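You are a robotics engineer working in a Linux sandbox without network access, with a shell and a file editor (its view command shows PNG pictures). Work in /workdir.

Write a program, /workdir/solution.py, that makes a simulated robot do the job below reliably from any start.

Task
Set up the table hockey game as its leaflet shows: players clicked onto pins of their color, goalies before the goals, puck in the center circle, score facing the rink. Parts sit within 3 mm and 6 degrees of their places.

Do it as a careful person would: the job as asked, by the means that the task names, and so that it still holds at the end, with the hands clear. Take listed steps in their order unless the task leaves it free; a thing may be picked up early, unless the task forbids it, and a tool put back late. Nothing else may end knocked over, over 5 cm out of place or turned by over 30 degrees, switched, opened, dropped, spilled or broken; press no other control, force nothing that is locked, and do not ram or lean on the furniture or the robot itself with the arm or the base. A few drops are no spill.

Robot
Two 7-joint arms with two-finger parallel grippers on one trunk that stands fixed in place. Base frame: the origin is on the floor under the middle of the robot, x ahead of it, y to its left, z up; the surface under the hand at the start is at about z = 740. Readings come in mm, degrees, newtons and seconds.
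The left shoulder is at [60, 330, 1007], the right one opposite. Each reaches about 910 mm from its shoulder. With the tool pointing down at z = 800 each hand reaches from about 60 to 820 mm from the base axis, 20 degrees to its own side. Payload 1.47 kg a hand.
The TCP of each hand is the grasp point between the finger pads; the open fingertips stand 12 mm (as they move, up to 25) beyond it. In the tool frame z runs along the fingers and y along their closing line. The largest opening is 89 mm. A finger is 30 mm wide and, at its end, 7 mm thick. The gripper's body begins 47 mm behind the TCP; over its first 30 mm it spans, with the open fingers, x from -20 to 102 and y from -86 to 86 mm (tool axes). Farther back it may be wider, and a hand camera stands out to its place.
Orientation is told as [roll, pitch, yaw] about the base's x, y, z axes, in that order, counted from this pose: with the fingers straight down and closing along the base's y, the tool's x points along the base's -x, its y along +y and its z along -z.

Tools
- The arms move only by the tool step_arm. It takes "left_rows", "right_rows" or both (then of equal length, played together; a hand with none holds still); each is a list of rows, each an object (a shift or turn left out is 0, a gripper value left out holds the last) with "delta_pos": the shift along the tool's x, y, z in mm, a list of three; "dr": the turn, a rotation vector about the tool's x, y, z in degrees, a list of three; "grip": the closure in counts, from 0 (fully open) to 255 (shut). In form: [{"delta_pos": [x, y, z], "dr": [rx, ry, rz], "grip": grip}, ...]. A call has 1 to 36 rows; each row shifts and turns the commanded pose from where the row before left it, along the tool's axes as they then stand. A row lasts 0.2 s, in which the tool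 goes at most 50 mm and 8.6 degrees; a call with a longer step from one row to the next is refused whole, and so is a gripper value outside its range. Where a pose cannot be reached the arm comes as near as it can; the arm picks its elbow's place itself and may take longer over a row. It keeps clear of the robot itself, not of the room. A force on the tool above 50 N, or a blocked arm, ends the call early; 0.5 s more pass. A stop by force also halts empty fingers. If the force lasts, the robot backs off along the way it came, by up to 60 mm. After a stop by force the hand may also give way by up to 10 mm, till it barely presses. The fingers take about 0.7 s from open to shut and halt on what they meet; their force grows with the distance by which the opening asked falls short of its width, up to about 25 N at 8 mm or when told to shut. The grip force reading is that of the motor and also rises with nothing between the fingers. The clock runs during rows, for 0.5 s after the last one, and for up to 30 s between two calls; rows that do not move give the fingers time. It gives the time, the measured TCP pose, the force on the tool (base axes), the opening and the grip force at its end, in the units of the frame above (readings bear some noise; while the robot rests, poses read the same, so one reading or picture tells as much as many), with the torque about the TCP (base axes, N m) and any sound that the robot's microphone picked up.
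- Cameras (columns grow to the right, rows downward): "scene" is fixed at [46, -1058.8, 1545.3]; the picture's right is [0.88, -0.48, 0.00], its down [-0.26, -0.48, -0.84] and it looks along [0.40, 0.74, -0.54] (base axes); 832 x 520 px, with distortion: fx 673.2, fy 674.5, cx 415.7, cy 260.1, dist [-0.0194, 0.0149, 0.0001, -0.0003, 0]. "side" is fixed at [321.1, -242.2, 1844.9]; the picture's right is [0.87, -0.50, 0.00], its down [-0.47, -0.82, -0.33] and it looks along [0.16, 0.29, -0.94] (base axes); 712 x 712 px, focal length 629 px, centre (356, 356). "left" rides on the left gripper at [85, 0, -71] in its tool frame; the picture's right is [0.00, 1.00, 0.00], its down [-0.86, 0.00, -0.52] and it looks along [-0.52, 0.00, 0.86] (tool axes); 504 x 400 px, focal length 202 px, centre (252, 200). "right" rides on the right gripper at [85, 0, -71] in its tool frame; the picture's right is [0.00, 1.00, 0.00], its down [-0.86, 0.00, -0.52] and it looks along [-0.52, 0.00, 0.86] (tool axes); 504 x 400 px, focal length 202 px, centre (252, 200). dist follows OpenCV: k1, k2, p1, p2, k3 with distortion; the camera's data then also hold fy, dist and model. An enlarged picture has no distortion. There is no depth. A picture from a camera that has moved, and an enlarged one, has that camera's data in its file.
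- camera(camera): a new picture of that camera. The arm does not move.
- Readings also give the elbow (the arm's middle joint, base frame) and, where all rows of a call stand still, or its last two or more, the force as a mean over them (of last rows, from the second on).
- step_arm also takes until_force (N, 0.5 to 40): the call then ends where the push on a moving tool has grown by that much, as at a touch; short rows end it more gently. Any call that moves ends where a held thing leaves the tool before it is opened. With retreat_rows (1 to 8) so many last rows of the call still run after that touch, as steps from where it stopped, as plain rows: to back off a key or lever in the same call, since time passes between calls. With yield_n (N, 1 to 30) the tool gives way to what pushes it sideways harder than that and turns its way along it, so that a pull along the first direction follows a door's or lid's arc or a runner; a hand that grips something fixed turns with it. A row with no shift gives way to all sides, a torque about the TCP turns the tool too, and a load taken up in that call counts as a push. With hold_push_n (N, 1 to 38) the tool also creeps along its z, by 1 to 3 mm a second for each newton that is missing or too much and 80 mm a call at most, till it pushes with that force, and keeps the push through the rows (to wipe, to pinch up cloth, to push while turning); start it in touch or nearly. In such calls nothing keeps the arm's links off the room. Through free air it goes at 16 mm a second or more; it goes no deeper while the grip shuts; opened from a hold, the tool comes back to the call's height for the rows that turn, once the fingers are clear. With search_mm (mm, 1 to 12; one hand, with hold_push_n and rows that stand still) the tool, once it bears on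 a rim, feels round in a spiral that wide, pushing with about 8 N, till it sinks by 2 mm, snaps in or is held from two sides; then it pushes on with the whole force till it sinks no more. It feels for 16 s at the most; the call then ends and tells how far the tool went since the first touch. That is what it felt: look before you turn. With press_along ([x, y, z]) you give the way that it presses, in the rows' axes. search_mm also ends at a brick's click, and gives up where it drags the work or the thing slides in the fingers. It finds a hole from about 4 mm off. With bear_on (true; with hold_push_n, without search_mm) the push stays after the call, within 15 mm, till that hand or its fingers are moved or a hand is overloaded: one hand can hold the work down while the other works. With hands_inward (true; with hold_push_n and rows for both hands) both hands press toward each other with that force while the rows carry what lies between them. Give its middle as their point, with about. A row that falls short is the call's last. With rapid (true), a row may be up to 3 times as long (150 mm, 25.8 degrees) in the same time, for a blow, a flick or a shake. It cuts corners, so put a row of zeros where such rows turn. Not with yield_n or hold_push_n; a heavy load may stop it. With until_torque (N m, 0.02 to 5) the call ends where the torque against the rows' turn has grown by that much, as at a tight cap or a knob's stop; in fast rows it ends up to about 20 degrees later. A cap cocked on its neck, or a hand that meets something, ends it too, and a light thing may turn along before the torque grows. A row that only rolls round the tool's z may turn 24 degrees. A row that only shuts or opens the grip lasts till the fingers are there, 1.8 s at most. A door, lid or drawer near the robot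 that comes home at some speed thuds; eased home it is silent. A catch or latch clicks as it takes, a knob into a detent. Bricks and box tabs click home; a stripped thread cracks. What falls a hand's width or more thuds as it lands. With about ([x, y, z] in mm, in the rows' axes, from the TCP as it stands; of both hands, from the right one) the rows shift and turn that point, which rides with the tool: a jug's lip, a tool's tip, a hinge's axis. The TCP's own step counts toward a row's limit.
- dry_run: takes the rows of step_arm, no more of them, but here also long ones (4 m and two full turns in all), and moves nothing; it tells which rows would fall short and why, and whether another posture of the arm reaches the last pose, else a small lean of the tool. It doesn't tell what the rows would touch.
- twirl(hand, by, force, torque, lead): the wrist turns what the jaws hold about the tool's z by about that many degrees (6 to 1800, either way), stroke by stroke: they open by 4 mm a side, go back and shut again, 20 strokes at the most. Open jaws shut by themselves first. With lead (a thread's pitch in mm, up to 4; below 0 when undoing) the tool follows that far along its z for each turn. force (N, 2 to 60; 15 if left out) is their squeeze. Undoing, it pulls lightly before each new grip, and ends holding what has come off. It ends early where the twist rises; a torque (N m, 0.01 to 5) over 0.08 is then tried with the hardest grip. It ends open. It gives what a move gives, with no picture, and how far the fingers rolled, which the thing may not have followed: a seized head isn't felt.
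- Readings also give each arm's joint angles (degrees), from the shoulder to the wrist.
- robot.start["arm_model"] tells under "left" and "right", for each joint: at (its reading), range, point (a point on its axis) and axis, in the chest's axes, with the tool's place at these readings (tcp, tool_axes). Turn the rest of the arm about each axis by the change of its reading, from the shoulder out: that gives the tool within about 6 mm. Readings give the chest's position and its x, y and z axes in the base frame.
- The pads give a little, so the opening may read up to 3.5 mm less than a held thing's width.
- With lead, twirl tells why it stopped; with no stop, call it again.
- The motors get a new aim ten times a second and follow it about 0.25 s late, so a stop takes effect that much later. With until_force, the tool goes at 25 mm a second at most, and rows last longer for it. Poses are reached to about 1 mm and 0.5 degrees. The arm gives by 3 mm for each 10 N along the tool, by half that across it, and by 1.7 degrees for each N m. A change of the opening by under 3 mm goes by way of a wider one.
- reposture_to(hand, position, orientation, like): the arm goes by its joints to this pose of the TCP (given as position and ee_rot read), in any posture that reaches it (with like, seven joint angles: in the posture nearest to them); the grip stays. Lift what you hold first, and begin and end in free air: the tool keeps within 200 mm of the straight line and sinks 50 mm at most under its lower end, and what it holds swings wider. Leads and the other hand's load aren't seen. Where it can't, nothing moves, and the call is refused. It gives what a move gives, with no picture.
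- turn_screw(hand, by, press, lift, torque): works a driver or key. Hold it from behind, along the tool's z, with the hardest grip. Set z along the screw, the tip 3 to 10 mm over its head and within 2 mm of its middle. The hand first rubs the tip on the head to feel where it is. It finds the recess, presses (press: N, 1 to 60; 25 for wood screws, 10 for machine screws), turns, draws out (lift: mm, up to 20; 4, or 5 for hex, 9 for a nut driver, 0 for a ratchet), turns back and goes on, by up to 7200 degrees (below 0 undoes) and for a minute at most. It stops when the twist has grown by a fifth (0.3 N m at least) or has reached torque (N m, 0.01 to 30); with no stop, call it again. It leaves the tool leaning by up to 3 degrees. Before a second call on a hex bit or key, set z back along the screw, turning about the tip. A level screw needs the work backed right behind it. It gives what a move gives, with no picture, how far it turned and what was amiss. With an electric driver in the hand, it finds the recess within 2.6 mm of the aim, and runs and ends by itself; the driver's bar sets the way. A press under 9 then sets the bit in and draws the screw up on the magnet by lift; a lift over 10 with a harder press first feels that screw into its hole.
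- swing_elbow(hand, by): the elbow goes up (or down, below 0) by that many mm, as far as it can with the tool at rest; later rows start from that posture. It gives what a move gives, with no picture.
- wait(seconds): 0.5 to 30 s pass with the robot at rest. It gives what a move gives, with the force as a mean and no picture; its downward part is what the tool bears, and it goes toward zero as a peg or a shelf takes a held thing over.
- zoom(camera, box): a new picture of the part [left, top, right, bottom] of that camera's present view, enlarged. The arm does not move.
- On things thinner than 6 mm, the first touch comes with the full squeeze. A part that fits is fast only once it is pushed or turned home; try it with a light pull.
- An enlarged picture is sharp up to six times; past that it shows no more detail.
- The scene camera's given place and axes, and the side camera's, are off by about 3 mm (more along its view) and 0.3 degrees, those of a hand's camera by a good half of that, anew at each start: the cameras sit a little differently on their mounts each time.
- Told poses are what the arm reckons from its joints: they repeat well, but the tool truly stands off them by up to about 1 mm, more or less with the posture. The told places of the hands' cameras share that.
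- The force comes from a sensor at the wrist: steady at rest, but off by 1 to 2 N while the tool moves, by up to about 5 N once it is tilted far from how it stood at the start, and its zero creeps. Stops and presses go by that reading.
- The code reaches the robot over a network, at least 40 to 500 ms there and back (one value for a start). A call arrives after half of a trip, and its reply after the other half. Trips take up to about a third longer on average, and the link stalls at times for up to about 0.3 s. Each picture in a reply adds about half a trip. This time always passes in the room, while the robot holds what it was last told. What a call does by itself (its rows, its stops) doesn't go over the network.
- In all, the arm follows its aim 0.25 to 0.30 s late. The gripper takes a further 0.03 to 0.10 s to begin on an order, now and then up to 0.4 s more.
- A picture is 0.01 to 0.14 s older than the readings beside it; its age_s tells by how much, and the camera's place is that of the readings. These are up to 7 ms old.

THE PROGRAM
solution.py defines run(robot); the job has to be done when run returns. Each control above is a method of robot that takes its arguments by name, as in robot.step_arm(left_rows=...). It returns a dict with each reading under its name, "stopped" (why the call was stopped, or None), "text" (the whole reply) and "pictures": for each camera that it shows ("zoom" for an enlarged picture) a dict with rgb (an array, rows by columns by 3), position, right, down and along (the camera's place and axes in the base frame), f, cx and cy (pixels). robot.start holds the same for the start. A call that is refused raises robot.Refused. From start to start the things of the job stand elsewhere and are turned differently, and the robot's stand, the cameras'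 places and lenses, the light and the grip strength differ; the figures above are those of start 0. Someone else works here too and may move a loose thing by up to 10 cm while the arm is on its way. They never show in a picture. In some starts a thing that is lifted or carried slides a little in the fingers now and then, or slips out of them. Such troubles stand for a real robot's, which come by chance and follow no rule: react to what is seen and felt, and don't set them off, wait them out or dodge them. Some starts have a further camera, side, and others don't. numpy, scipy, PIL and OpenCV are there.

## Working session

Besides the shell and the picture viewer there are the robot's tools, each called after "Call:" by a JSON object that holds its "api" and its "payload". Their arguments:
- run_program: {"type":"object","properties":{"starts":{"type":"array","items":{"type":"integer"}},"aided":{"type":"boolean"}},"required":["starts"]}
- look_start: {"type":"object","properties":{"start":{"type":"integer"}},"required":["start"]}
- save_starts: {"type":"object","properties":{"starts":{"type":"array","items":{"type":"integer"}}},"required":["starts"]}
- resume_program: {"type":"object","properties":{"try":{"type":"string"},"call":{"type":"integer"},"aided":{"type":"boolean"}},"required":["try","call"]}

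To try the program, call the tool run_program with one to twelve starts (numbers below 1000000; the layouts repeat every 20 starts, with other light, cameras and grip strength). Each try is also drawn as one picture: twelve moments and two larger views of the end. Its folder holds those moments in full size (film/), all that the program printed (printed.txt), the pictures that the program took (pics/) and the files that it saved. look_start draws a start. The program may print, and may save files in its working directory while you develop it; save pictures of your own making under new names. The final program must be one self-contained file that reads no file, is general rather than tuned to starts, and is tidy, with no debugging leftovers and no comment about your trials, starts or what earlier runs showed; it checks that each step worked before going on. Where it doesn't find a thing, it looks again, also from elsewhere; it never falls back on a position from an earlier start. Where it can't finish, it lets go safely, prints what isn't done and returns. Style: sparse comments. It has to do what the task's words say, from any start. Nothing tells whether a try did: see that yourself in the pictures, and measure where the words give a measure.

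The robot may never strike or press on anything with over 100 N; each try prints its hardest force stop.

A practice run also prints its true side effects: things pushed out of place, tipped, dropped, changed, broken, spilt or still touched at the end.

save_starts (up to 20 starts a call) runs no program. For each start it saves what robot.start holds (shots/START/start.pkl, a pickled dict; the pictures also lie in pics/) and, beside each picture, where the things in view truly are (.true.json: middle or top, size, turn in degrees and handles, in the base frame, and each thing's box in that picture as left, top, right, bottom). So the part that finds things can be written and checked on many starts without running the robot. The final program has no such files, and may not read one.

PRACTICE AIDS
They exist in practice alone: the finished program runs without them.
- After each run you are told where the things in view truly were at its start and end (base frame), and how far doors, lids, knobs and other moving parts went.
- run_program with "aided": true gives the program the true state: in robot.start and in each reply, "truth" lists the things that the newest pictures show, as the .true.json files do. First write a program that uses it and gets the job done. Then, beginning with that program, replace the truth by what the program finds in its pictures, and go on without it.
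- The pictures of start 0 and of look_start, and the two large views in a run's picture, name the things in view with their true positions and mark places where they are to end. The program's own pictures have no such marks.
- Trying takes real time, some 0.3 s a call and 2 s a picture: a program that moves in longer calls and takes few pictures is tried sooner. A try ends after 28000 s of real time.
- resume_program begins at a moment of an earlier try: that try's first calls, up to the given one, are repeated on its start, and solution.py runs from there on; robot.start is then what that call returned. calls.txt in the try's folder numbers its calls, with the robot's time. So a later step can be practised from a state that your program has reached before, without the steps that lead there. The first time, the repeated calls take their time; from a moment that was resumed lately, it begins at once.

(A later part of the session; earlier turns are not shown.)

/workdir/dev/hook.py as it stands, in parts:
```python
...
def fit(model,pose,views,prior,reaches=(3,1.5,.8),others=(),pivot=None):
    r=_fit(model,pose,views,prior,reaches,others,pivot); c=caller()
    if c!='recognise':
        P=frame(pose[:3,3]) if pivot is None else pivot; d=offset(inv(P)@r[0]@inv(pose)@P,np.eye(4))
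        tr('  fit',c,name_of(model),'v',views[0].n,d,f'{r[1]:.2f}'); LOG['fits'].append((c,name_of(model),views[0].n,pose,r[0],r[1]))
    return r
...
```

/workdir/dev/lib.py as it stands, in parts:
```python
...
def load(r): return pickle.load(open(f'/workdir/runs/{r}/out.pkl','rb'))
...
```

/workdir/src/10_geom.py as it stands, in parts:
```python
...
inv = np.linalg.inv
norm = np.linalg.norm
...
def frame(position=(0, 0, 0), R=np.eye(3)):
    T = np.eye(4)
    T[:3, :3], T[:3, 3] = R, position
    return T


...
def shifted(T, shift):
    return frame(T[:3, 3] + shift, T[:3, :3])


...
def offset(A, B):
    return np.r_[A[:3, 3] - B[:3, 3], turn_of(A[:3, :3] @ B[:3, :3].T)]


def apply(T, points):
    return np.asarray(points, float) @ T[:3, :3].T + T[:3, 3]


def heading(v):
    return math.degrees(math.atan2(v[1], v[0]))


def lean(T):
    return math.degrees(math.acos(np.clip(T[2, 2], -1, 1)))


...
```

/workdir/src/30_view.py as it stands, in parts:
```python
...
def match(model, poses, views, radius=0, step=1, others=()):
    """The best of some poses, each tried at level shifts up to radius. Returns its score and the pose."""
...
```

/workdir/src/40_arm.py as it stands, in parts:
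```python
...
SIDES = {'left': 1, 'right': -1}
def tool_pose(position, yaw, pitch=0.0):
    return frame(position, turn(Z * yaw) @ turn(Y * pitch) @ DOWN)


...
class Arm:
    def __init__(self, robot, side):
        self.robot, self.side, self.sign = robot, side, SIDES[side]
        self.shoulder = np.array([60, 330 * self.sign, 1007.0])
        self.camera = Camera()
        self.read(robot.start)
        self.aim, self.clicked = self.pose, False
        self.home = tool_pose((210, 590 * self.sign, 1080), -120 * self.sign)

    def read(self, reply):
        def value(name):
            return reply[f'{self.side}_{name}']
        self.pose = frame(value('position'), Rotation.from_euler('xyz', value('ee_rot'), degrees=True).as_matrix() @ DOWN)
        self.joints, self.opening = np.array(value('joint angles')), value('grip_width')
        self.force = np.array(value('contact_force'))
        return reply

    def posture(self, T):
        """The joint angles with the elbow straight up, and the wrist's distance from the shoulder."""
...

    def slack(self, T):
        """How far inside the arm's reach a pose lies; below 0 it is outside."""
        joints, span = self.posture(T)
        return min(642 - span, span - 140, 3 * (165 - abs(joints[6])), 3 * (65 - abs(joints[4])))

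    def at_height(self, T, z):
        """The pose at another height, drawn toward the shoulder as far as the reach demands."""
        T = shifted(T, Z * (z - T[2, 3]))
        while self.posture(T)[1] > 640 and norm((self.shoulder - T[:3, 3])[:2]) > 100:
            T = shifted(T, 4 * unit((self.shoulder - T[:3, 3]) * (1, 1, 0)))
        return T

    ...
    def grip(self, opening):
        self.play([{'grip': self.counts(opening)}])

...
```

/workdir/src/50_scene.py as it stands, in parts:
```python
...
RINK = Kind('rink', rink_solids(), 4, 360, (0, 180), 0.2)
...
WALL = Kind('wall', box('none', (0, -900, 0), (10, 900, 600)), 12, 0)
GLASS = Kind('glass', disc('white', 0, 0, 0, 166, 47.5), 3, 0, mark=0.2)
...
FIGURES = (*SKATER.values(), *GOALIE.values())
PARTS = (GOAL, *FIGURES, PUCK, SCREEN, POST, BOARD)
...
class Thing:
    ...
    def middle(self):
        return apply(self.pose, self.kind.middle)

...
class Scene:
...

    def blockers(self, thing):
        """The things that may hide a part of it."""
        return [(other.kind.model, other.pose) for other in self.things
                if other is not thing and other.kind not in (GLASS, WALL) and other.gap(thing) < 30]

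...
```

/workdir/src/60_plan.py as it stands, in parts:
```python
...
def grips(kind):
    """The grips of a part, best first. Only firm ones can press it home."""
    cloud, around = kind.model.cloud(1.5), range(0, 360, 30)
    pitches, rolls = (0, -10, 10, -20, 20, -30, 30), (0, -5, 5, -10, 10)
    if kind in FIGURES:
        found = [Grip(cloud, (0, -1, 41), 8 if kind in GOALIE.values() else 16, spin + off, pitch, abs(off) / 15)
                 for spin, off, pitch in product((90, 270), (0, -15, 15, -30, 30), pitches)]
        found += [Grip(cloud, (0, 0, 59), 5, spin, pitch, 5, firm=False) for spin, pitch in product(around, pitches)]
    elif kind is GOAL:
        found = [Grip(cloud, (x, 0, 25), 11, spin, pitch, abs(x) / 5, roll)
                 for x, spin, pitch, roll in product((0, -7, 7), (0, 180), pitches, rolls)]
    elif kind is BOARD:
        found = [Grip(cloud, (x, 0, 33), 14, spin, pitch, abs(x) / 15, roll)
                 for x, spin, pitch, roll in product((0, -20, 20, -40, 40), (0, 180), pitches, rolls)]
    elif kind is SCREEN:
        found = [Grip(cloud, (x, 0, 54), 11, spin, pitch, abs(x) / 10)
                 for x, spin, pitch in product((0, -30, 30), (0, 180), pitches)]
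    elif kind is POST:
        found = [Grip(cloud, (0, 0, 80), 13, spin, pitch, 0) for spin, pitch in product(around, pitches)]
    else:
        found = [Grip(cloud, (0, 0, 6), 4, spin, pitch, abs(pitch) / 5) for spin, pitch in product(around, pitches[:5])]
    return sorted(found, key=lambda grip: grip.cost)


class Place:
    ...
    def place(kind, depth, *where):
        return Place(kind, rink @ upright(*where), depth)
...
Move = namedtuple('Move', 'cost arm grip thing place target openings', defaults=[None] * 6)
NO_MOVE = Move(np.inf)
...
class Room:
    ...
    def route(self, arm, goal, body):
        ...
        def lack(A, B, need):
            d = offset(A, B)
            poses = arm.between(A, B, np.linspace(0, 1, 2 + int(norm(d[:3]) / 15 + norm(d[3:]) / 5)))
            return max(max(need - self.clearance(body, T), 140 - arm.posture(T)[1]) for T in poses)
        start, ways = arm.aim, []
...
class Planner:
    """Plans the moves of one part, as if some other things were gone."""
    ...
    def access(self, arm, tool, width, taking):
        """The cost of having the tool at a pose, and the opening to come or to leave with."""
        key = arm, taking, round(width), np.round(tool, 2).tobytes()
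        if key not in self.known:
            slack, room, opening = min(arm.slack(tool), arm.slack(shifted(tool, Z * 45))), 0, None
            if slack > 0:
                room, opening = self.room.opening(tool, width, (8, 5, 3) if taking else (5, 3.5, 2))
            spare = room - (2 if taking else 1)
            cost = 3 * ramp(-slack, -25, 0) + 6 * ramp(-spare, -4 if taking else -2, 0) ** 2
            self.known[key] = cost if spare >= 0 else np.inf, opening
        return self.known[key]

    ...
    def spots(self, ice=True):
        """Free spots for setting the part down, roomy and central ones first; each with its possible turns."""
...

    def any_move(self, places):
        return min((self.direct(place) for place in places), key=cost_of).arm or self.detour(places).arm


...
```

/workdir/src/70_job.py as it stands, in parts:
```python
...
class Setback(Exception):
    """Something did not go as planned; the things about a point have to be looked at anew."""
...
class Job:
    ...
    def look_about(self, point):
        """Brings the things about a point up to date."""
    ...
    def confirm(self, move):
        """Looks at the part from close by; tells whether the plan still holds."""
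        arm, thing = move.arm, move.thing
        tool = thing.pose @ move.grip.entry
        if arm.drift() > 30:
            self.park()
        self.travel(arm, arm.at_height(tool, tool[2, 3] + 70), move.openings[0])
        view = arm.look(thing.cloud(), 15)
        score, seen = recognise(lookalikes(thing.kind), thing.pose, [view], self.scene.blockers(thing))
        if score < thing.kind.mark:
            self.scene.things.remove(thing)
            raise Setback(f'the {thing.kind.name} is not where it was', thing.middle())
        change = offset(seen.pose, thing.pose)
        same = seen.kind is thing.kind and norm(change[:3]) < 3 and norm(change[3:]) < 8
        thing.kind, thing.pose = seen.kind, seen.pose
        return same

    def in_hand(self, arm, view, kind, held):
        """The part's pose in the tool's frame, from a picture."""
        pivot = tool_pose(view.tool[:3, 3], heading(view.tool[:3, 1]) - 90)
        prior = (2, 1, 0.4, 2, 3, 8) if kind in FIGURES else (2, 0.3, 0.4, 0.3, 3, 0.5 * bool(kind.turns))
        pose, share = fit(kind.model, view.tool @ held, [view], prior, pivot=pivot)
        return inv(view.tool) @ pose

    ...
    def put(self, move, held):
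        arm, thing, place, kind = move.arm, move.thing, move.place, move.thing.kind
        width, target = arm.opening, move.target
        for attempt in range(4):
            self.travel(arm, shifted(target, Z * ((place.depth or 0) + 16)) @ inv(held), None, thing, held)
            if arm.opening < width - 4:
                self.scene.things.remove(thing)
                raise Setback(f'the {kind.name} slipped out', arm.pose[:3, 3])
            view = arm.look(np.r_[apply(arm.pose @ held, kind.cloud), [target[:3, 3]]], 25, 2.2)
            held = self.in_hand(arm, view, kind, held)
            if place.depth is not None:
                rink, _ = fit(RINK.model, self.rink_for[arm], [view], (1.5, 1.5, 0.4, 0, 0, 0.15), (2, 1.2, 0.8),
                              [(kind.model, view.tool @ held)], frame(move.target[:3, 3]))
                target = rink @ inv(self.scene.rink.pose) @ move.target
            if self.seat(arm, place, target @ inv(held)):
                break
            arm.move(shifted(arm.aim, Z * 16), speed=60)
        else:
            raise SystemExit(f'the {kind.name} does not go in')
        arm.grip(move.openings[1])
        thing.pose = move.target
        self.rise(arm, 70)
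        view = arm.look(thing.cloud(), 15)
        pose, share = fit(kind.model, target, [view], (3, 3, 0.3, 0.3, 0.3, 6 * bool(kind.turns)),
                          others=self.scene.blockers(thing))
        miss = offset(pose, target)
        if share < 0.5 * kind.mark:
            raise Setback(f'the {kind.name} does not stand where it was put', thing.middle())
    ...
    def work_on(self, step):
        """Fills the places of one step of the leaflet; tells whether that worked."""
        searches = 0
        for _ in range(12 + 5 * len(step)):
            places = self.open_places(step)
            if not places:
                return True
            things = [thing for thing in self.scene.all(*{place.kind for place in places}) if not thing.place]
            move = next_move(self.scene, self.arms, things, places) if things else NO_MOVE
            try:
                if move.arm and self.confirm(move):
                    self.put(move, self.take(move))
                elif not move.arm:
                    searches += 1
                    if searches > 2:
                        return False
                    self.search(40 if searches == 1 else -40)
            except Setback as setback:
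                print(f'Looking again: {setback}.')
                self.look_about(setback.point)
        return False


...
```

View /workdir/my/t.png

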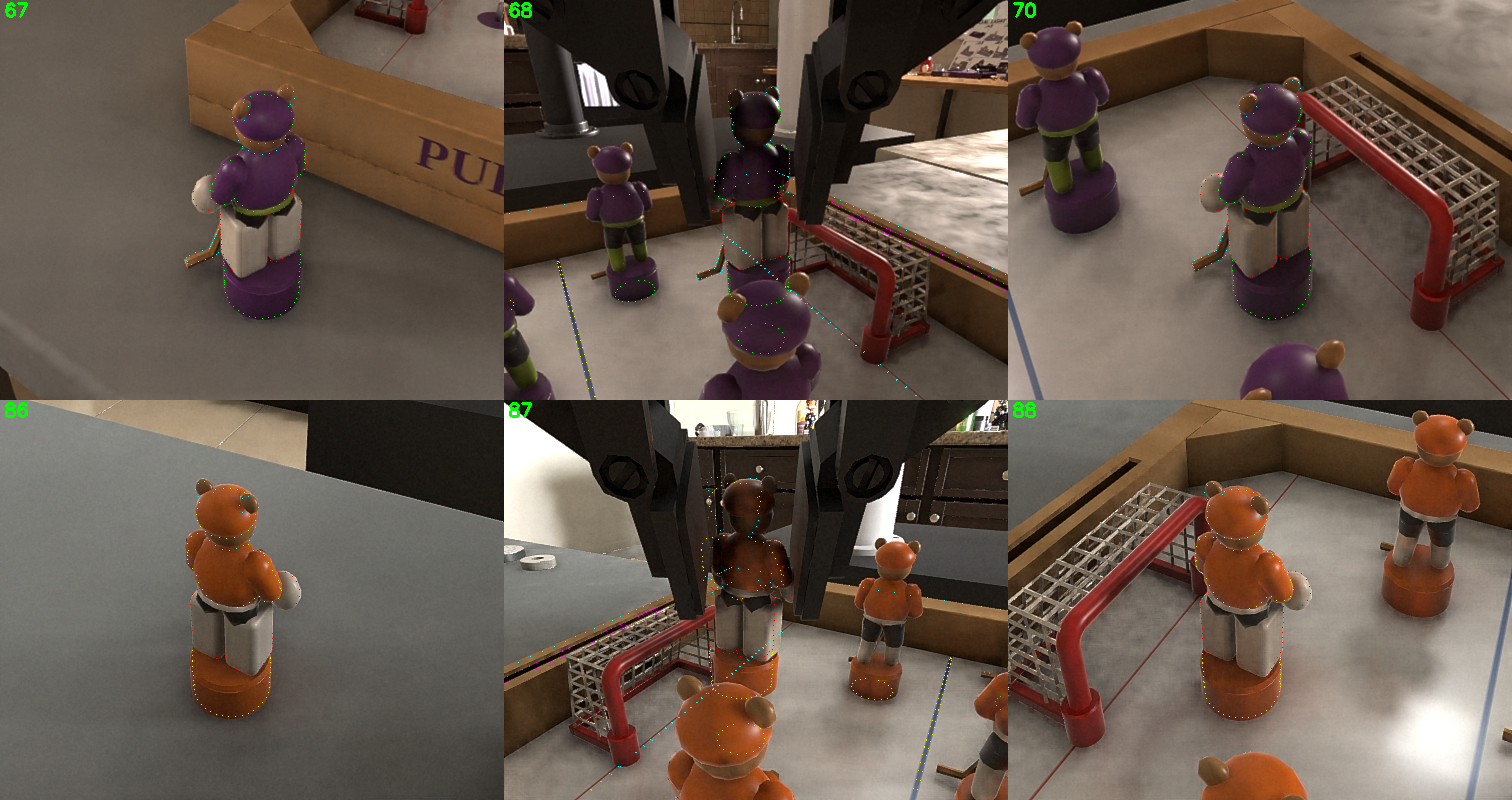

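```bash
cd /workdir; python3 - <<'E'
p='/workdir/src/40_arm.py'; s=open(p).read()
a=s.index("    def slack("); b=s.index("    def at_height(")
s=s[:a]+'''    def slack(self, T):
        """How far inside the arm's reach a pose lies; below 0 it is outside."""
        joints, span = self.posture(T)
        other = norm((apply(T, [(0, 0, 0), (0, 0, -250)]) - self.shoulder * (1, -1, 1))[:, :2], axis=1).min()
        return min(642 - span, span - 140, other - 270, 3 * (165 - abs(joints[6])), 3 * (65 - abs(joints[4])))

'''+s[b:]
open(p,'w').write(s)
p='/workdir/src/60_plan.py'; s=open(p).read()
s=s.replace("""    if kind in FIGURES:
        found = [""","""    if kind in FIGURES:
        cloud = cloud[cloud[:, 0] > -13.6]  # the goalie's stick glove gives way
        found = [""")
s=s.replace("140 - arm.posture(T)[1])","-arm.slack(T) - 3)")
s=s.replace("""            self.known[key] = cost if""","""            cost += sum(4 * math.exp(-(norm(offset(tool, T)) / 25) ** 2) for T in arm.failures)
            self.known[key] = cost if""")
s=s.replace("""    def any_move(""","""    def way_out(self, arm, held, width):
        \"\"\"A move that sets the part down on a free spot, held as it is.\"\"\"
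        for stops in self.spots():
            (cost, opening), stop = min(((self.access(arm, stop.pose @ inv(held), width, False), stop) for stop in stops),
                                        key=lambda option: option[0][0])
            if cost < np.inf:
                return Move(cost, arm, None, self.thing, stop, stop.pose, (None, opening))
        return NO_MOVE

    def any_move(""")
open(p,'w').write(s)
p='/workdir/src/40_arm.py'; s=open(p).read()
s=s.replace("self.aim, self.clicked = self.pose, False","self.aim, self.clicked, self.failures = self.pose, False, []")
open(p,'w').write(s)
p='/workdir/src/70_job.py'; s=open(p).read()
s=s.replace("""        pose, share = fit(kind.model, view.tool @ held, [view], prior, pivot=pivot)
""","""        pose = view.tool @ held
        others = self.scene.blockers(Thing(kind, pose), thing)
        _, pose = match(kind.model, [shifted(pose, y * pivot[:3, 1]) for y in (0, -1.5, 1.5, -3, 3)], [view], others=others)
        pose, share = fit(kind.model, pose, [view], prior, others=others, pivot=pivot)
""")
s=s.replace("    def in_hand(self, arm, view, kind, held):","    def in_hand(self, view, thing, held):")
s=s.replace("""        pivot = tool_pose(view.tool""","""        kind, pivot = thing.kind, tool_pose(view.tool""").replace("kind, pivot = thing.kind, tool_pose(view.tool[:3, 3], heading(view.tool[:3, 1]) - 90)","kind, pivot = thing.kind, tool_pose(view.tool[:3, 3], heading(view.tool[:3, 1]) - 90)")
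s=s.replace("held = self.in_hand(arm, view, kind, held)","held = self.in_hand(view, thing, held)")
s=s.replace("""                              [(kind.model, view.tool @ held)], frame(move.target[:3, 3]))""","""                              [(kind.model, view.tool @ held)] + [(t.kind.model, t.pose) for t in self.scene.things if t.place],
                              frame(move.target[:3, 3]))""")
s=s.replace("""            raise SystemExit(f'the {kind.name} does not go in')
""","""            arm.failures.append(target @ inv(held))
            move = Planner(self.scene, self.arms, thing).way_out(arm, held, width + 3)
            if place.depth is None or not move.arm:
                raise SystemExit(f'the {kind.name} does not go in')
            return self.put(move, held)
""")
s=s.replace("""                print(f'Looking again: {setback}.')
""","""                print(f'Looking again: {setback}.')
                if move.arm:
                    move.arm.failures.append(move.thing.pose @ move.grip.entry)
""")
s=s.replace("""                self.scene.things.remove(thing)
                raise Setback(f'the {kind.name} slipped out', arm.pose[:3, 3])""","""                self.scene.things.remove(thing)
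                self.look_about(thing.middle())
                self.look_about(target[:3, 3])
                raise SystemExit(f'the {kind.name} slipped out')""")
s=s.replace("for _ in range(12 + 5 * len(step)):","for _ in range(8 + 3 * len(step)):")
open(p,'w').write(s)
p='/workdir/src/50_scene.py'; s=open(p).read()
s=s.replace("def blockers(self, thing):","def blockers(self, thing, but=None):").replace("if other is not thing and other.kind not in (GLASS, WALL)","if other not in (thing, but) and other.kind not in (GLASS, WALL)")
open(p,'w').write(s)
E
python3 dev/build.py dev/hook.py; (python3 dev/p1.py 2 5 9 > dev/a.txt 2>&1 & python3 dev/p1.py 0 10 3 > dev/b.txt 2>&1; wait); cat dev/a.txt dev/b.txt
```

```text
1419 lines
2 [420.  27.] 22 2s goalier6
5 [420.  27.] 22 1s goalier7
9 [420.  30.] 22 2s goalier7
0 [570.  28.] 27 11s goalr5 goalier12* goalier7
10 [ 620. -120.] 27 3s goalr6 goalier7 screenr1R screenl5
3 [ 520. -120.] 27 20s goalier10 puckl6 scorebr5
```

Call:
{"api": "run_program", "payload": {"starts": [2,6,7,9], "aided": true}}

```text
start 2: the program ran to its end; ended at 818 s after 408 calls; force stops 0; side effects: none; picture: runs/019_start2/film.png
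truly, at the start (base frame, mm): toy goal middle [342.0, 322.0, 759.0], turned 178.0 degrees; end screen middle [551.0, 372.0, 778.0], turned -90.0 degrees; scoreboard post middle [495.0, -278.0, 795.0], turned -88.0 degrees; toy goal middle [233.0, -194.0, 759.0], turned 158.0 degrees; end screen middle [501.0, 372.0, 778.0], turned -90.0 degrees; scoreboard post middle [492.0, -222.0, 795.0], turned -88.0 degrees; toy scoreboard middle [567.0, -302.0, 763.0], turned 98.0 degrees; toy puck middle [439.0, 479.0, 745.0], turned 146.0 degrees; purple toy goalie middle [243.0, 44.0, 772.0], turned -147.0 degrees; purple toy skater middle [298.0, 424.0, 772.0], turned 122.0 degrees; purple toy skater middle [499.0, 485.0, 772.0], turned 15.0 degrees; purple toy skater middle [246.0, 298.0, 772.0], turned -93.0 degrees; purple toy skater middle [646.0, 321.0, 772.0], turned 53.0 degrees; purple toy skater middle [251.0, 239.0, 772.0], turned -66.0 degrees; orange toy goalie middle [317.0, -270.0, 772.0], turned 132.0 degrees; orange toy skater middle [655.0, -227.0, 772.0], turned -3.0 degrees
truly, at the end (base frame, mm): toy goal middle [419.0, 197.0, 775.0], turned -90.0 degrees; end screen middle [551.0, 372.0, 778.0], turned -90.0 degrees; scoreboard post middle [495.0, -278.0, 795.0], turned -88.0 degrees; toy goal middle [417.0, -138.0, 775.0], turned 90.0 degrees; end screen middle [501.0, 372.0, 778.0], turned -90.0 degrees; scoreboard post middle [492.0, -222.0, 795.0], turned -88.0 degrees; toy scoreboard middle [567.0, -302.0, 763.0], turned 98.0 degrees; toy puck middle [439.0, 479.0, 745.0], turned 146.0 degrees; purple toy goalie middle [416.0, 153.0, 788.0], turned -87.0 degrees; purple toy skater middle [341.0, -7.0, 788.0], turned -89.0 degrees; purple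 toy skater middle [473.0, 119.0, 788.0], turned -89.0 degrees; purple toy skater middle [489.0, -8.0, 790.0], turned -89.0 degrees; purple toy skater middle [415.0, 70.0, 788.0], turned -88.0 degrees; purple toy skater middle [357.0, 119.0, 788.0], turned -90.0 degrees; orange toy goalie middle [414.0, -99.0, 788.0], turned -91.0 degrees; orange toy skater middle [415.0, -16.0, 788.0], turned -89.0 degrees
Not done: orange goalie, puck, end screen, end screen, post, post, scoreboard

start 6: the program ran to its end; ended at 836 s after 415 calls; force stops 0; side effects: none; picture: runs/019_start6/film.png
truly, at the start (base frame, mm): toy goal middle [529.0, 418.0, 759.0], turned 96.0 degrees; end screen middle [633.0, 297.0, 778.0], turned -90.0 degrees; scoreboard post middle [674.0, -402.0, 795.0], turned -79.0 degrees; toy goal middle [504.0, -379.0, 759.0], turned -112.0 degrees; end screen middle [583.0, 297.0, 778.0], turned -90.0 degrees; scoreboard post middle [663.0, -347.0, 795.0], turned -79.0 degrees; toy scoreboard middle [596.0, -356.0, 763.0], turned 90.0 degrees; toy puck middle [716.0, 287.0, 745.0], turned -168.0 degrees; purple toy goalie middle [430.0, 224.0, 772.0], turned 88.0 degrees; purple toy skater middle [759.0, 206.0, 772.0], turned 61.0 degrees; purple toy skater middle [438.0, 354.0, 772.0], turned -3.0 degrees; purple toy skater middle [489.0, 261.0, 772.0], turned 169.0 degrees; purple toy skater middle [386.0, 357.0, 772.0], turned -137.0 degrees; purple toy skater middle [348.0, 109.0, 772.0], turned -74.0 degrees; orange toy goalie middle [373.0, -289.0, 772.0], turned -31.0 degrees; orange toy skater middle [335.0, -393.0, 772.0], turned 74.0 degrees
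truly, at the end (base frame, mm): toy goal middle [515.0, 148.0, 775.0], turned -89.0 degrees; end screen middle [633.0, 297.0, 778.0], turned -90.0 degrees; scoreboard post middle [674.0, -402.0, 795.0], turned -79.0 degrees; toy goal middle [519.0, -186.0, 775.0], turned 90.0 degrees; end screen middle [583.0, 297.0, 778.0], turned -90.0 degrees; scoreboard post middle [663.0, -347.0, 795.0], turned -79.0 degrees; toy scoreboard middle [596.0, -356.0, 763.0], turned 90.0 degrees; toy puck middle [716.0, 287.0, 745.0], turned -168.0 degrees; purple toy goalie middle [512.0, 105.0, 788.0], turned -89.0 degrees; purple toy skater middle [440.0, -56.0, 788.0], turned -89.0 degrees; purple toy skater middle [513.0, 22.0, 788.0], turned -89.0 degrees; purple toy skater middle [454.0, 70.0, 788.0], turned -89.0 degrees; purple toy skater middle [588.0, -54.0, 788.0], turned -89.0 degrees; purple toy skater middle [570.0, 72.0, 788.0], turned -89.0 degrees; orange toy goalie middle [515.0, -147.0, 788.0], turned -91.0 degrees; orange toy skater middle [587.0, 14.0, 788.0], turned -89.0 degrees
Not done: orange goalie, puck, end screen, end screen, post, post, scoreboard

start 7: the program ran to its end; ended at 979 s after 474 calls; force stops 0; side effects: none; picture: runs/019_start7/film.png
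truly, at the start (base frame, mm): toy goal middle [763.0, 241.0, 759.0], turned -16.0 degrees; end screen middle [677.0, 206.0, 778.0], turned -75.0 degrees; scoreboard post middle [771.0, -479.0, 795.0], turned -121.0 degrees; toy goal middle [494.0, -394.0, 759.0], turned 127.0 degrees; end screen middle [629.0, 193.0, 778.0], turned -75.0 degrees; scoreboard post middle [799.0, -431.0, 795.0], turned -121.0 degrees; toy scoreboard middle [591.0, -420.0, 763.0], turned -77.0 degrees; toy puck middle [425.0, 268.0, 745.0], turned -24.0 degrees; purple toy goalie middle [478.0, 261.0, 772.0], turned -43.0 degrees; purple toy skater middle [530.0, 196.0, 772.0], turned 162.0 degrees; purple toy skater middle [536.0, 136.0, 772.0], turned 156.0 degrees; purple toy skater middle [473.0, 141.0, 772.0], turned 111.0 degrees; purple toy skater middle [406.0, 53.0, 772.0], turned 150.0 degrees; purple toy skater middle [454.0, 206.0, 772.0], turned 106.0 degrees; orange toy goalie middle [653.0, -504.0, 772.0], turned 107.0 degrees; orange toy skater middle [733.0, -197.0, 772.0], turned -73.0 degrees
truly, at the end (base frame, mm): toy goal middle [566.0, 46.0, 775.0], turned -90.0 degrees; end screen middle [575.0, 48.0, 797.0], turned -180.0 degrees; scoreboard post middle [771.0, -479.0, 795.0], turned -121.0 degrees; toy goal middle [568.0, -287.0, 775.0], turned 90.0 degrees; end screen middle [566.0, 82.0, 799.0], turned -180.0 degrees; scoreboard post middle [799.0, -431.0, 795.0], turned -121.0 degrees; toy scoreboard middle [591.0, -420.0, 763.0], turned -77.0 degrees; toy puck middle [568.0, -122.0, 761.0], turned 6.0 degrees; purple toy goalie middle [563.0, 3.0, 788.0], turned -89.0 degrees; purple toy skater middle [621.0, -30.0, 788.0], turned -89.0 degrees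; purple toy skater middle [505.0, -31.0, 788.0], turned -89.0 degrees; purple toy skater middle [490.0, -157.0, 788.0], turned -91.0 degrees; purple toy skater middle [563.0, -80.0, 788.0], turned -88.0 degrees; purple toy skater middle [638.0, -156.0, 788.0], turned -88.0 degrees; orange toy goalie middle [564.0, -249.0, 788.0], turned -92.0 degrees; orange toy skater middle [506.0, -215.0, 788.0], turned -87.0 degrees
Looking again: the goal is not where it was.
Looking again: the arm did not get there.
Looking again: the end screen is not where it was.
Looking again: the arm did not get there.
Not done: goal, end screen, post, post, scoreboard

start 9: the program ran to its end; ended at 907 s after 446 calls; force stops 0; side effects: none; picture: runs/019_start9/film.png
truly, at the start (base frame, mm): toy goal middle [402.0, 361.0, 759.0], turned 84.0 degrees; end screen middle [555.0, 365.0, 778.0], turned -90.0 degrees; scoreboard post middle [555.0, -333.0, 795.0], turned -90.0 degrees; toy goal middle [660.0, -209.0, 759.0], turned 98.0 degrees; end screen middle [505.0, 365.0, 778.0], turned -90.0 degrees; scoreboard post middle [555.0, -277.0, 795.0], turned -90.0 degrees; toy scoreboard middle [495.0, -330.0, 763.0], turned 82.0 degrees; toy puck middle [351.0, 281.0, 745.0], turned 162.0 degrees; purple toy goalie middle [237.0, 82.0, 772.0], turned -22.0 degrees; purple toy skater middle [288.0, 405.0, 772.0], turned -140.0 degrees; purple toy skater middle [696.0, 319.0, 772.0], turned 169.0 degrees; purple toy skater middle [310.0, 340.0, 772.0], turned 121.0 degrees; purple toy skater middle [360.0, 415.0, 772.0], turned 108.0 degrees; purple toy skater middle [229.0, 441.0, 772.0], turned -119.0 degrees; orange toy goalie middle [335.0, -333.0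, 772.0], turned 111.0 degrees; orange toy skater middle [426.0, -391.0, 772.0], turned 140.0 degrees
truly, at the end (base frame, mm): toy goal middle [419.0, 197.0, 775.0], turned -90.0 degrees; end screen middle [419.0, 232.0, 799.0], turned 0.0 degrees; scoreboard post middle [536.0, 70.0, 810.0], turned 94.0 degrees; toy goal middle [420.0, -137.0, 775.0], turned 90.0 degrees; end screen middle [419.0, -172.0, 799.0], turned -180.0 degrees; scoreboard post middle [536.0, -9.0, 810.0], turned 91.0 degrees; toy scoreboard middle [536.0, 30.0, 867.0], turned -90.0 degrees; toy puck middle [420.0, 30.0, 761.0], turned 162.0 degrees; purple toy goalie middle [415.0, 154.0, 788.0], turned -89.0 degrees; purple toy skater middle [490.0, -6.0, 788.0], turned -88.0 degrees; purple toy skater middle [358.0, 120.0, 788.0], turned -89.0 degrees; purple toy skater middle [474.0, 120.0, 788.0], turned -89.0 degrees; purple toy skater middle [342.0, -6.0, 788.0], turned -89.0 degrees; purple toy skater middle [416.0, 71.0, 788.0], turned -89.0 degrees; orange toy goalie middle [416.0, -98.0, 788.0], turned -92.0 degrees; orange toy skater middle [358.0, -64.0, 788.0], turned -89.0 degrees
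Looking again: the arm did not get there.
The game is set up.
```

```bash
cd /workdir; python3 dev/sum.py 019_start2 019_start6 | grep -v 'pskate . c0.[02] t0 see[^H]*H[^H]*ok V([^)]*) 0.[5-9].$' | cut -c1-330; python3 dev/sum.py 019_start7 019_start9 | grep 'SETB\|NO\|!r[ie]g\|!left\|!stop\|==\|\*\|end' | cut -c1-420
```

```text
== 019_start2
 FOUND 27 lacking [] 52s
82 goal l c0.0 t0 see[-0.1 0.5 0.2] 0.66 w65.3 d5 H[0.5 -0. 0. -0. -0.4 0.3] 0.69 R(0.2,0.8) ok V(0.3,-0.7,-0.3) 0.56
95 goal r c1.3 t10 !repose see[0.6 0.8 -0.2] 0.68 w65.3 d28 H[0.7 -0.3 0.3 -0. -0.5 0.3] 0.64 R(-0.3,-1.6) SEARCH[-2.9, -0.5, -1.9] ok V(-2.3,0.9,-0.4) 0.60
111 pskate l c0.2 t0 !repose see[-0.1 0.6 1.2] 0.84 w24.0 d2 H[0.3 0.5 -0.1 0.1 0.9 -0. ] 0.74 R(-1.2,-1.2) SEARCH[0.2, 0.6, -7.9] ok V(0.2,0.2,-0.3) 0.86
127 pskate l c0.0 t0 see[0.2 0.1 -1.8] 0.78 w23.7 d12 H[-1.1 0.6 -0.3 -0. 0.7 2.2] 0.67 R(-1.2,-0.8) SEARCH[-0.7, 0.8, -8.3] ok V(-0.6,0.3,1.5) 0.70
142 pskate l c0.0 t0 see[0.2 0.2 -0.3] 0.86 w24.0 d17 H[-1.2 -0.7 -0.2 -0.1 1.4 0.9] 0.76 R(-1.7,-0.1) SEARCH[0.6, 0.3, -0.8] ok V(-0.1,0.1,-0.3) 0.83
156 pgoali l c0.8 t0 see[0.1 0.6 -0.8] 0.65 w24.0 d0 H[-1.4 -0.1 -0.2 0.3 0.8 2.6] 0.61 R(-0.9,-1.) SEARCH[-1.0, 0.4, -7.6] ok V(0.1,0.4,2.4) 0.63
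170 pskate l c1.1 t10 see[-0.1 0.2 -0.1] 0.71 w24.0 d16 H[-0. 0.2 -0.4 0.2 0.5 0.2] 0.70 R(-1.4,-1.5) ok ! heard: pop V(-2.,0.1,0.9) 0.67
183 pskate l c1.0 t10 see[0.5 0.4 -1.1] 0.89 w23.7 d18 H[0.7 -0.1 -0.1 0.1 0.5 0.6] 0.82 R(-1.2,-0.5) SEARCH[0.4, 0.4, -0.8] ok V(0.2,0.3,-0.5) 0.84
197 oskate l c0.0 t0 see[-0.4 0.5 1.8] 0.69 w24.0 d1 H[0.2 0. -0.1 -0.3 0.7 0.9] 0.72 R(-1.8,-0.4) SEARCH[0.9, 0.1, -0.8] ok V(0.1,0.3,-0.3) 0.78
211 oskate r c0.2 t0 !repose see[0.5 0.2 1.1] 0.84 w23.7 d2 H[-0.4 -0.4 -0.2 -0.1 0.8 1. ] 0.71 R(-2.5,-0.8) SEARCH[-0.1, -0.5, -7.8] ok V(0.2,0.2,0.) 0.77
228 oskate r c0.0 t0 see[0.4 0.5 0.5] 0.82 w24.0 d2 H[0.4 -0.7 -0.1 -0. 0.3 1.3] 0.71 R(-2.,-0.3) SEARCH[-0.6, -0.7, -7.8] ok V(-0.3,0.1,0.1) 0.75
244 oskate r c1.0 t10 see[0.5 0.4 0. ] 0.83 w23.7 d14 H[1.3 -0.5 0. 0.2 -0.1 1.1] 0.68 R(-1.8,-0.7) SEARCH[-0.9, -0.6, -8.3] ok V(-0.,0.3,-0.4) 0.75
260 oskate r c3.6 t30 see[0.4 0.4 0. ] 0.74 w24.0 d21 H[2.1 0.4 -0.1 0.3 -1.3 0.2] 0.79 R(-0.3,-1.3) ok V(-1.1,0.6,-0.7) 0.76
274 ogoali r c6.1 t30 see[0.9 1.3 2.9] 0.67 w27.5 d10 H[0.7 -0.5 -0.5 -0.8 -0.2 0.7] 0.53 R(-0.2,-0.5) SEARCH[-2.5, -0.2, -9.6] ok V(-3.1,-0.3,0.) 0.54
288 ogoali r c9.8 t30 see[0.2 0.3 -1.3] 0.55 !repose FOUND 27 lacking [] 0s !repose FOUND 27 lacking [] 0s !repose END cpu 88s
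== 019_start6
 FOUND 27 lacking [] 52s
82 goal l c0.0 t0 see[-0.6 0.1 0.1] 0.68 w65.3 d8 H[-0.1 0. -0.1 -0.1 0.9 0.1] 0.66 R(-0.1,1.2) SEARCH[-5.9, 1.4, 0.0] ok V(-0.7,0.6,1.2) 0.40
96 goal r c0.2 t0 !repose see[0. -0.8 0. ] 0.67 w65.3 d4 H[-0.9 0.1 -0.3 -0. 1.1 -0. ] 0.64 R(-0.6,-0.1) ok V(0.,1.4,0.2) 0.51
111 pskate r c0.0 t0 see[0.1 1.1 -1. ] 0.83 w24.1 d20 H[-0.5 0.1 -0.2 -0.5 1.6 0.1] 0.80 R(-3.7,1.1) SEARCH[0.7, -0.6, -0.8] ok V(-0.1,0.4,-0.5) 0.85
126 pskate l c0.2 t0 see[-0.3 -0.5 -0.5] 0.87 w24.1 d30 H[-1.8 0.6 -0.2 -0.1 1.1 0.4] 0.77 R(-3.6,0.3) SEARCH[0.5, 0.4, -0.7] ok V(-0.4,0.1,-0.8) 0.84
143 pskate l c0.4 t0 !repose see[0.1 -0.5 0.5] 0.86 w24.1 d48 H[0.5 -0.7 0.1 -0.1 0.3 0.9] 0.80 R(-2.4,2.) ok V(0.4,0.2,-0.5) 0.82
160 pskate l c0.0 t0 see[0.3 0.6 1.9] 0.86 w24.1 d9 H[0.5 -1.1 -0.1 -0.3 1.2 1. ] 0.73 R(-2.4,0.9) SEARCH[0.7, 0.5, -0.6] ok V(-0.5,0.4,-0.7) 0.86
174 pskate l c1.0 t10 see[-1.1 0.4 -3. ] 0.80 w24.1 d50 H[0.4 -0.7 -0.2 0. 1.1 -0.5] 0.78 R(-2.2,0.3) SEARCH[0.2, 0.6, -7.8] ok V(-0.2,0.1,-0.8) 0.82
189 pgoali l c2.4 t0 see[-0.3 0.1 -0.4] 0.71 w24.5 d11 H[-1.2 0.6 -0.2 -0.1 1. -0.5] 0.75 R(-3.8,1.3) SEARCH[0.0, 0.6, -7.7] ok V(-0.5,0.1,-0.2) 0.80
203 oskate l c0.0 t0 !repose see[0. -0.7 -0.7] 0.80 w24.1 d44 H[0.3 -0. 0. 0.3 0.4 0.2] 0.70 R(-1.9,2.) ok V(0.,0.3,-0.6) 0.76
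219 oskate r c0.2 t0 !repose see[-0.4 -0.2 0.9] 0.75 w24.1 d4 H[0.4 -0.9 -0.2 -0.3 0.5 1.9] 0.68 R(-1.1,0.6) SEARCH[0.3, -0.4, -0.7] ok V(-0.6,-0.1,-0.4) 0.76
236 oskate r c0.0 t0 see[-0.4 -0.3 0.7] 0.79 w24.1 d7 H[0.4 0.3 -0.1 -0.2 1. 1.6] 0.68 R(-2.6,1.) ok V(-0.,-0.3,-0.5) 0.75
249 oskate r c0.0 t0 see[-0.5 0.2 1.4] 0.76 w23.5 d24 H[0.4 0.4 -0.1 -0.3 0.9 1. ] 0.70 R(-3.5,1.4) ok V(0.2,0.4,0.) 0.74
262 oskate r c1.5 t0 see[-0.5 -1.2 -1.2] 0.79 w23.5 d44 H[-0.8 0.3 -0.2 -0.4 1.1 0.7] 0.70 R(-3.4,-0.3) ok V(0.,0.2,-0.4) 0.78
278 ogoali r c5.0 t30 !repose see[-0.6 -1. -0.7] 0.79 w27.5 d1 H[0.3 -0.6 -0.4 -0.7 0.4 -2.2] 0.39 R(-0.2,0.7) SEARCH[-2.7, 0.2, -9.3] ok V(-3.,-0.,0.7) 0.45
295 ogoali r c8.4 t30 see[-0.2 -0.4 -5.2] 0.48 !repose FOUND 27 lacking [] 0s !repose FOUND 27 lacking [] 0s !repose END cpu 90s
== 019_start7
97 goal l c1.2 t10 !repose see[4.3 3.6 4.4] 0.16 SETBACK the goal is not where it was (array([762.9, 239.7, 7 FOUND 27 lacking [] 1s
316 end sc l c0.0 t0 see[-0.5 0.6 0.1] 0.93 w5.6 d35 H[1.4 -0.4 0.1 0.6 1.3 -0. ] 0.81 R(-0.5,0.) SEARCH[-2.2, 4.3, -1.0] NOSEAT [-0.8 4.4 7.8] 5.9 SETBACK the arm did not get there (array([568.1,  79.9, 863. FOUND 27 lacking [] 0s
340 end sc l c0.0 t0 see[0.7 -2.6 0.4] 0.00 SETBACK the end screen is not where it was (array([677.1, 20 FOUND 26 lacking ['end screen'] 0s
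352 end sc l c0.1 t0 see[0.1 0.1 0.2] 0.87 w5.6 d14 H[-0.9 -0.1 -0.1 0.3 1.2 -0.1] 0.73 R(-3.2,-0.1) SEARCH[0.8, 2.4, -6.6] NOSEAT [2.1 2.5 14. ] 5.6 H[-0.4 -0.2 -0.1 -0.1 1. 0.2] 0.82 R(-2.7,0.1) SEARCH[-2.3, -2.4, -18.2] ok V(-1.2,1.3,0.4) 0.85 !repose FOUND 25 lacking ['end screen', 'goal'] 3s !repose SETBACK the arm did not get there (array([ 542.8,  -96.9, 10 FOUND 25 lacking ['end screen', 'goal'] 0s !repose EN
== 019_start9
269 ogoali r c6.6 t20 see[0.2 0.4 2.6] 0.83 w27.6 d13 H[-2.1 0.1 -0.4 -0.1 1.8 -1.6] 0.46 R(-1.1,-0.1) PRESS NOSEAT [-0.4 0.5 0.7] 27.6 H[0.2 0.3 -0.2 0.2 0.5 0.4] 0.46 R(-0.8,0.1) ok V(-0.5,-0.,-1.6) 0.47
302 end sc l c0.2 t0 !repose see[-0.1 0.1 -0. ] 0.99 w5.7 d3 H[-0.2 -0.3 -0.1 -0.1 0.9 0.2] 0.68 R(0.2,0.8) SEARCH[-3.4, -1.1, -14.8] ok V(-1.1,0.4,-0.2) 0.70
318 end sc l c0.0 t0 see[-0.1 0.4 -0. ] 0.91 w5.7 d0 H[-0.2 -0. 0. -0.5 1.3 0.1] 0.83 R(-1.1,-0.5) ok V(0.3,-0.1,0.) 0.96
331 post r c0.2 t0 SETBACK the arm did not get there (array([ 210.,  590., 1080 FOUND 26 lacking ['scoreboard'] 1s
```

```bash
cd /workdir; grep -h 'MOVE.*goalie' runs/019_start[269]/trace.txt | cut -c1-230 | sed 's/from.*depth//' ; echo; grep -B5 -A2 'pop' runs/019_start2/trace.txt | cut -c1-200; echo; grep -B6 'SETBACK the arm' runs/019_start7/trace.txt | cut -c1-300 | grep -v 'fit\|rec'; echo;  grep -B2 'SETBACK the arm' runs/019_start9/trace.txt | cut -c1-300; grep -A7 'SETBACK the goal' runs/019_start7/trace.txt | cut -c1-200
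```

```text
 156  342.4 MOVE purple goalie left cost 0.8  8 grip [ 1.5 -1.  57.7] spin -90 tilt 0 w 30.0 (46, 37) 0s
 274  604.8 MOVE orange goalie right cost 6.1  8 grip [-5.8  5.3 55.5] spin -60 tilt 30 w 27.2 (43, 34) 0s
 288  634.7 MOVE orange goalie right cost 9.8  8 grip [-5.8  5.3 55.5] spin -60 tilt 30 w 27.2 (33, 34) 2s
 189  417.8 MOVE purple goalie left cost 2.4  8 grip [ 1.5 -1.  57.7] spin 90 tilt 0 w 30.0 (40, 37) 0s
 278  634.9 MOVE orange goalie right cost 5.0  8 grip [-5.8  5.3 55.5] spin -60 tilt 30 w 27.2 (43, 34) 0s
 295  678.8 MOVE orange goalie right cost 8.4  8 grip [-5.8  5.3 55.5] spin -60 tilt 30 w 27.2 (33, 34) 1s
 153  318.6 MOVE purple goalie left cost 0.8  8 grip [ 1.5 -1.  57.7] spin 90 tilt 0 w 30.0 (46, 37) 0s
 269  570.4 MOVE orange goalie right cost 6.6  8 grip [-4.3  3.1 56.8] spin -60 tilt 20 w 27.6 (44, 32) 0s

 175  377.8   width 24.0 J [ 25 -30 -22 175 -15  44  14] drift 16
 178  383.8   fit in_hand purple skater v 65 [-0.   0.2 -0.4  0.2  0.5  0.2] 0.70
 178  383.8   fit put rink v 65 [-1.4 -1.5  0.6  0.   0.  -0.2] 0.66
 180  387.7     step_arm {'until_force': 6} [492.7, -4.8, 806.2] [-0.3, 0.0, -0.4] 24.0 heard: snap / stopped in row 7 (left hand): FORCE got
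 180  387.7   seat True [-0.5  0.4  0.4] 24.0
 181  389.2     step_arm {} [492.8, -5.1, 806.4] [0.8, -0.3, -0.2] 36.5 heard: pop
 183  391.1   fit put purple skater v 66 [-2.   0.1  0.2 -0.  -0.1  0.9] 0.67
 183  391.1 MOVE purple skater left cost 1.0 from [253.2 242.2 740.2] yaw -66.1 lean 0.0 to [361.9 122.  755.9] yaw -89.9 lean 0.0 depth 8 grip [ 0.   0.5 49.7] spin 90 tilt 10 w 26.8 (43, 37) 0s

 322  695.0   width 5.6 J [ 42  49 -42  83  36  61  97] drift 35
 327  705.7     step_arm {'until_force': 6} [569.8, 80.3, 843.1] [2.2, 0.5, -0.3] 5.9 stopped in row 7 (left hand): FORCE got
 328  723.0     step_arm {'hold_push_n': 15, 'search_mm': 4} [567.3, 84.3, 841.7] [-7.2, -4.9, 8.1] 5.9 the left tool went since the first touch: [-2.2, 4.3, -1.0]
 328  723.0   seat False [-0.8  4.4  7.8] 5.9
 330  725.6 SETBACK the arm did not get there (array([568.1,  79.9, 863.9]),)
--
 430  889.6 FOUND 25 lacking ['end screen', 'goal'] 3s
 460  938.8     reposture_to {'hand': 'right'} [210.1, -590.6, 1079.7] [0.3, 0.1, 0.4] 88.7 
 461  944.7 SETBACK the arm did not get there (array([ 542.8,  -96.9, 1050. ]),)

 331  697.2   fit put end screen v 97 [ 0.3 -0.1 -0.1  0.   0.1  0. ] 0.96
 331  697.2 MOVE post right cost 0.2 from [ 555.  -333.7  744.9] yaw 89.1 lean 0.0 to [536.   69.8 760.1] yaw -90.0 lean 0.0 depth 20 grip [-0.   0.  91.9] spin 30 tilt 0 w 10.0 (26, 20) 0s
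 333  707.6 SETBACK the arm did not get there (array([ 210.,  590., 1080.]),)
 101  215.4 SETBACK the goal is not where it was (array([762.9, 239.7, 759.1]),)
 111  230.3 FOUND 27 lacking [] 1s
 111  230.3 MOVE goal left cost 2.4 from [767.4 149.4 740. ] yaw -6.8 lean 0.0 to [570.   34.3 756.1] yaw -90.1 lean 0.0 depth 8 grip [-8.5  0.  33.5] spin -180 tilt 10 w 65.4 (81, 75) 0s
 113  237.1   rec confirm goal v 56 [-0.1  0.3 -0.1] 0.78
 116  243.6   width 64.8 J [  1  60  24  64 -28  51  21] drift 26
 119  249.8   fit in_hand goal v 57 [ 0.1  0.1  0.6 -0.1 -1.9  0. ] 0.83
 119  249.8   fit put rink v 57 [-0.2  0.7  0.3  0.   0.  -0. ] 0.36
 121  253.6     step_arm {'until_force': 6} [570.0, 43.4, 790.9] [-0.5, 0.0, 0.9] 64.8 stopped in row 8 (left hand): FORCE got
```

```bash
cd /workdir; cat > dev/c1.py <<'E'
exec(open('/workdir/dev/lib.py').read())
K={k.name:k for k in (RINK,*PARTS)}
A={}
for r in sorted(glob.glob('/workdir/runs/01[5-9]_*/out.pkl')):
    r=r.split('/')[-2]; o=load(r)
    if r.startswith('017'): continue
    print(r,*(f"{s[0]} {o[s]['mount'].round(2)}" for s in SIDES),*( (o['rink_for']['left']-o['rink_for']['right'])[:2,3].round(1) if 'rink_for' in o else ()))
    for s in SIDES: A.setdefault('m',[]).append(o[s]['mount'])
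    V=o['views']
    for c,n,i,P0,P1,q in o.get('fits',[]):
        if c=='in_hand':
            T=V[i]['tool']
            if lean(T)>178: A.setdefault(n.split()[-1],[]).append(offset(inv(T)@P1,inv(T)@P0))
for k,v in A.items(): print(k,len(v),np.mean(v,0),np.std(v,0))
E
python3 dev/c1.py
```

```text
015_start20 l [ 0.72 -1.91  0.63 -0.06 -0.04 -0.05] r [ 1.08 -1.12 -1.8   0.05  0.19  0.06]
015_start24 l [-0.62 -0.26 -0.51  0.    0.    0.05] r [-0.05  0.05  1.34 -0.1   0.07  0.05]
015_start28 l [0.02 0.44 4.53 0.03 0.11 0.08] r [0.28 1.22 0.23 0.04 0.21 0.13]
015_start30 l [ 0.78  1.15 -2.49  0.12  0.07  0.  ] r [ 0.95  0.67  1.46 -0.12  0.17  0.09]
016_start23 l [-0.51  1.79  4.9   0.2  -0.03 -0.02] r [-0.18  0.03 -3.38  0.   -0.    0.04]
016_start34 l [0.52 1.37 0.16 0.14 0.09 0.03] r [-0.3  -0.74 -0.03  0.1   0.05  0.11]
016_start36 l [-0.96 -0.38  0.61  0.01 -0.01  0.1 ] r [ 0.84  0.36 -1.67  0.06 -0.03 -0.09]
016_start44 l [-0.39 -0.03  2.84  0.04  0.11  0.06] r [-0.34 -0.26 -3.69 -0.1   0.07  0.12]
018_start1 l [-1.   -0.13  0.29 -0.14  0.12  0.12] r [-1.89 -1.    4.06 -0.08 -0.03  0.09] -0.4 -0.8
018_start2 l [-0.38 -1.93  3.86  0.09 -0.01  0.05] r [-0.4  -0.3  -1.79 -0.02  0.    0.04] -0.4 -0.2
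019_start2 l [-0.32 -1.55  3.68  0.17  0.03  0.01] r [-0.45 -0.51 -1.77 -0.08  0.02  0.04] -0.2 -0.0
019_start6 l [-1.74 -1.27  0.75  0.03  0.06  0.17] r [-0.05 -1.92 -2.24 -0.18  0.15  0.11] 0.2 -1.3
019_start7 l [-1.57  1.08  0.29  0.12 -0.22 -0.1 ] r [-0.54  1.03  1.06  0.05  0.    0.04] -1.3 -0.5
019_start9 l [ 0.3  -0.45  0.41  0.13  0.11  0.07] r [-1.38  0.9   2.91 -0.01 -0.11 -0.02] -0.1 0.7
m 28 [-0.27 -0.13  0.52  0.02  0.04  0.05] [0.78 1.03 2.35 0.1  0.09 0.06]
goal 9 [ 0.21 -0.1  -0.11 -0.    0.4   0.17] [0.52 0.3  0.22 0.08 0.79 0.17]
skater 44 [ 0.53 -0.09 -0.11 -0.03  0.66  1.01] [0.74 0.52 0.19 0.24 0.57 0.81]
puck 3 [ 0.28  0.4   0.57 -0.09  3.73 -0.01] [0.92 0.11 0.19 0.04 2.2  0.01]
screen 7 [ 1.21 -0.14 -0.02 -0.09  1.17  0.09] [0.75 0.54 0.09 0.38 0.22 0.1 ]
post 4 [ 0.26  0.28  0.03 -0.17  0.69 -0.  ] [0.75 0.07 0.17 0.22 0.41 0.  ]
scoreboard 2 [-0.21  0.42  0.05  0.01  0.49  0.09] [1.09 0.22 0.14 0.12 0.26 0.09]
goalie 4 [ 0.04  0.11 -0.14 -0.02  0.61  1.35] [0.57 0.41 0.05 0.27 0.38 1.22]
```

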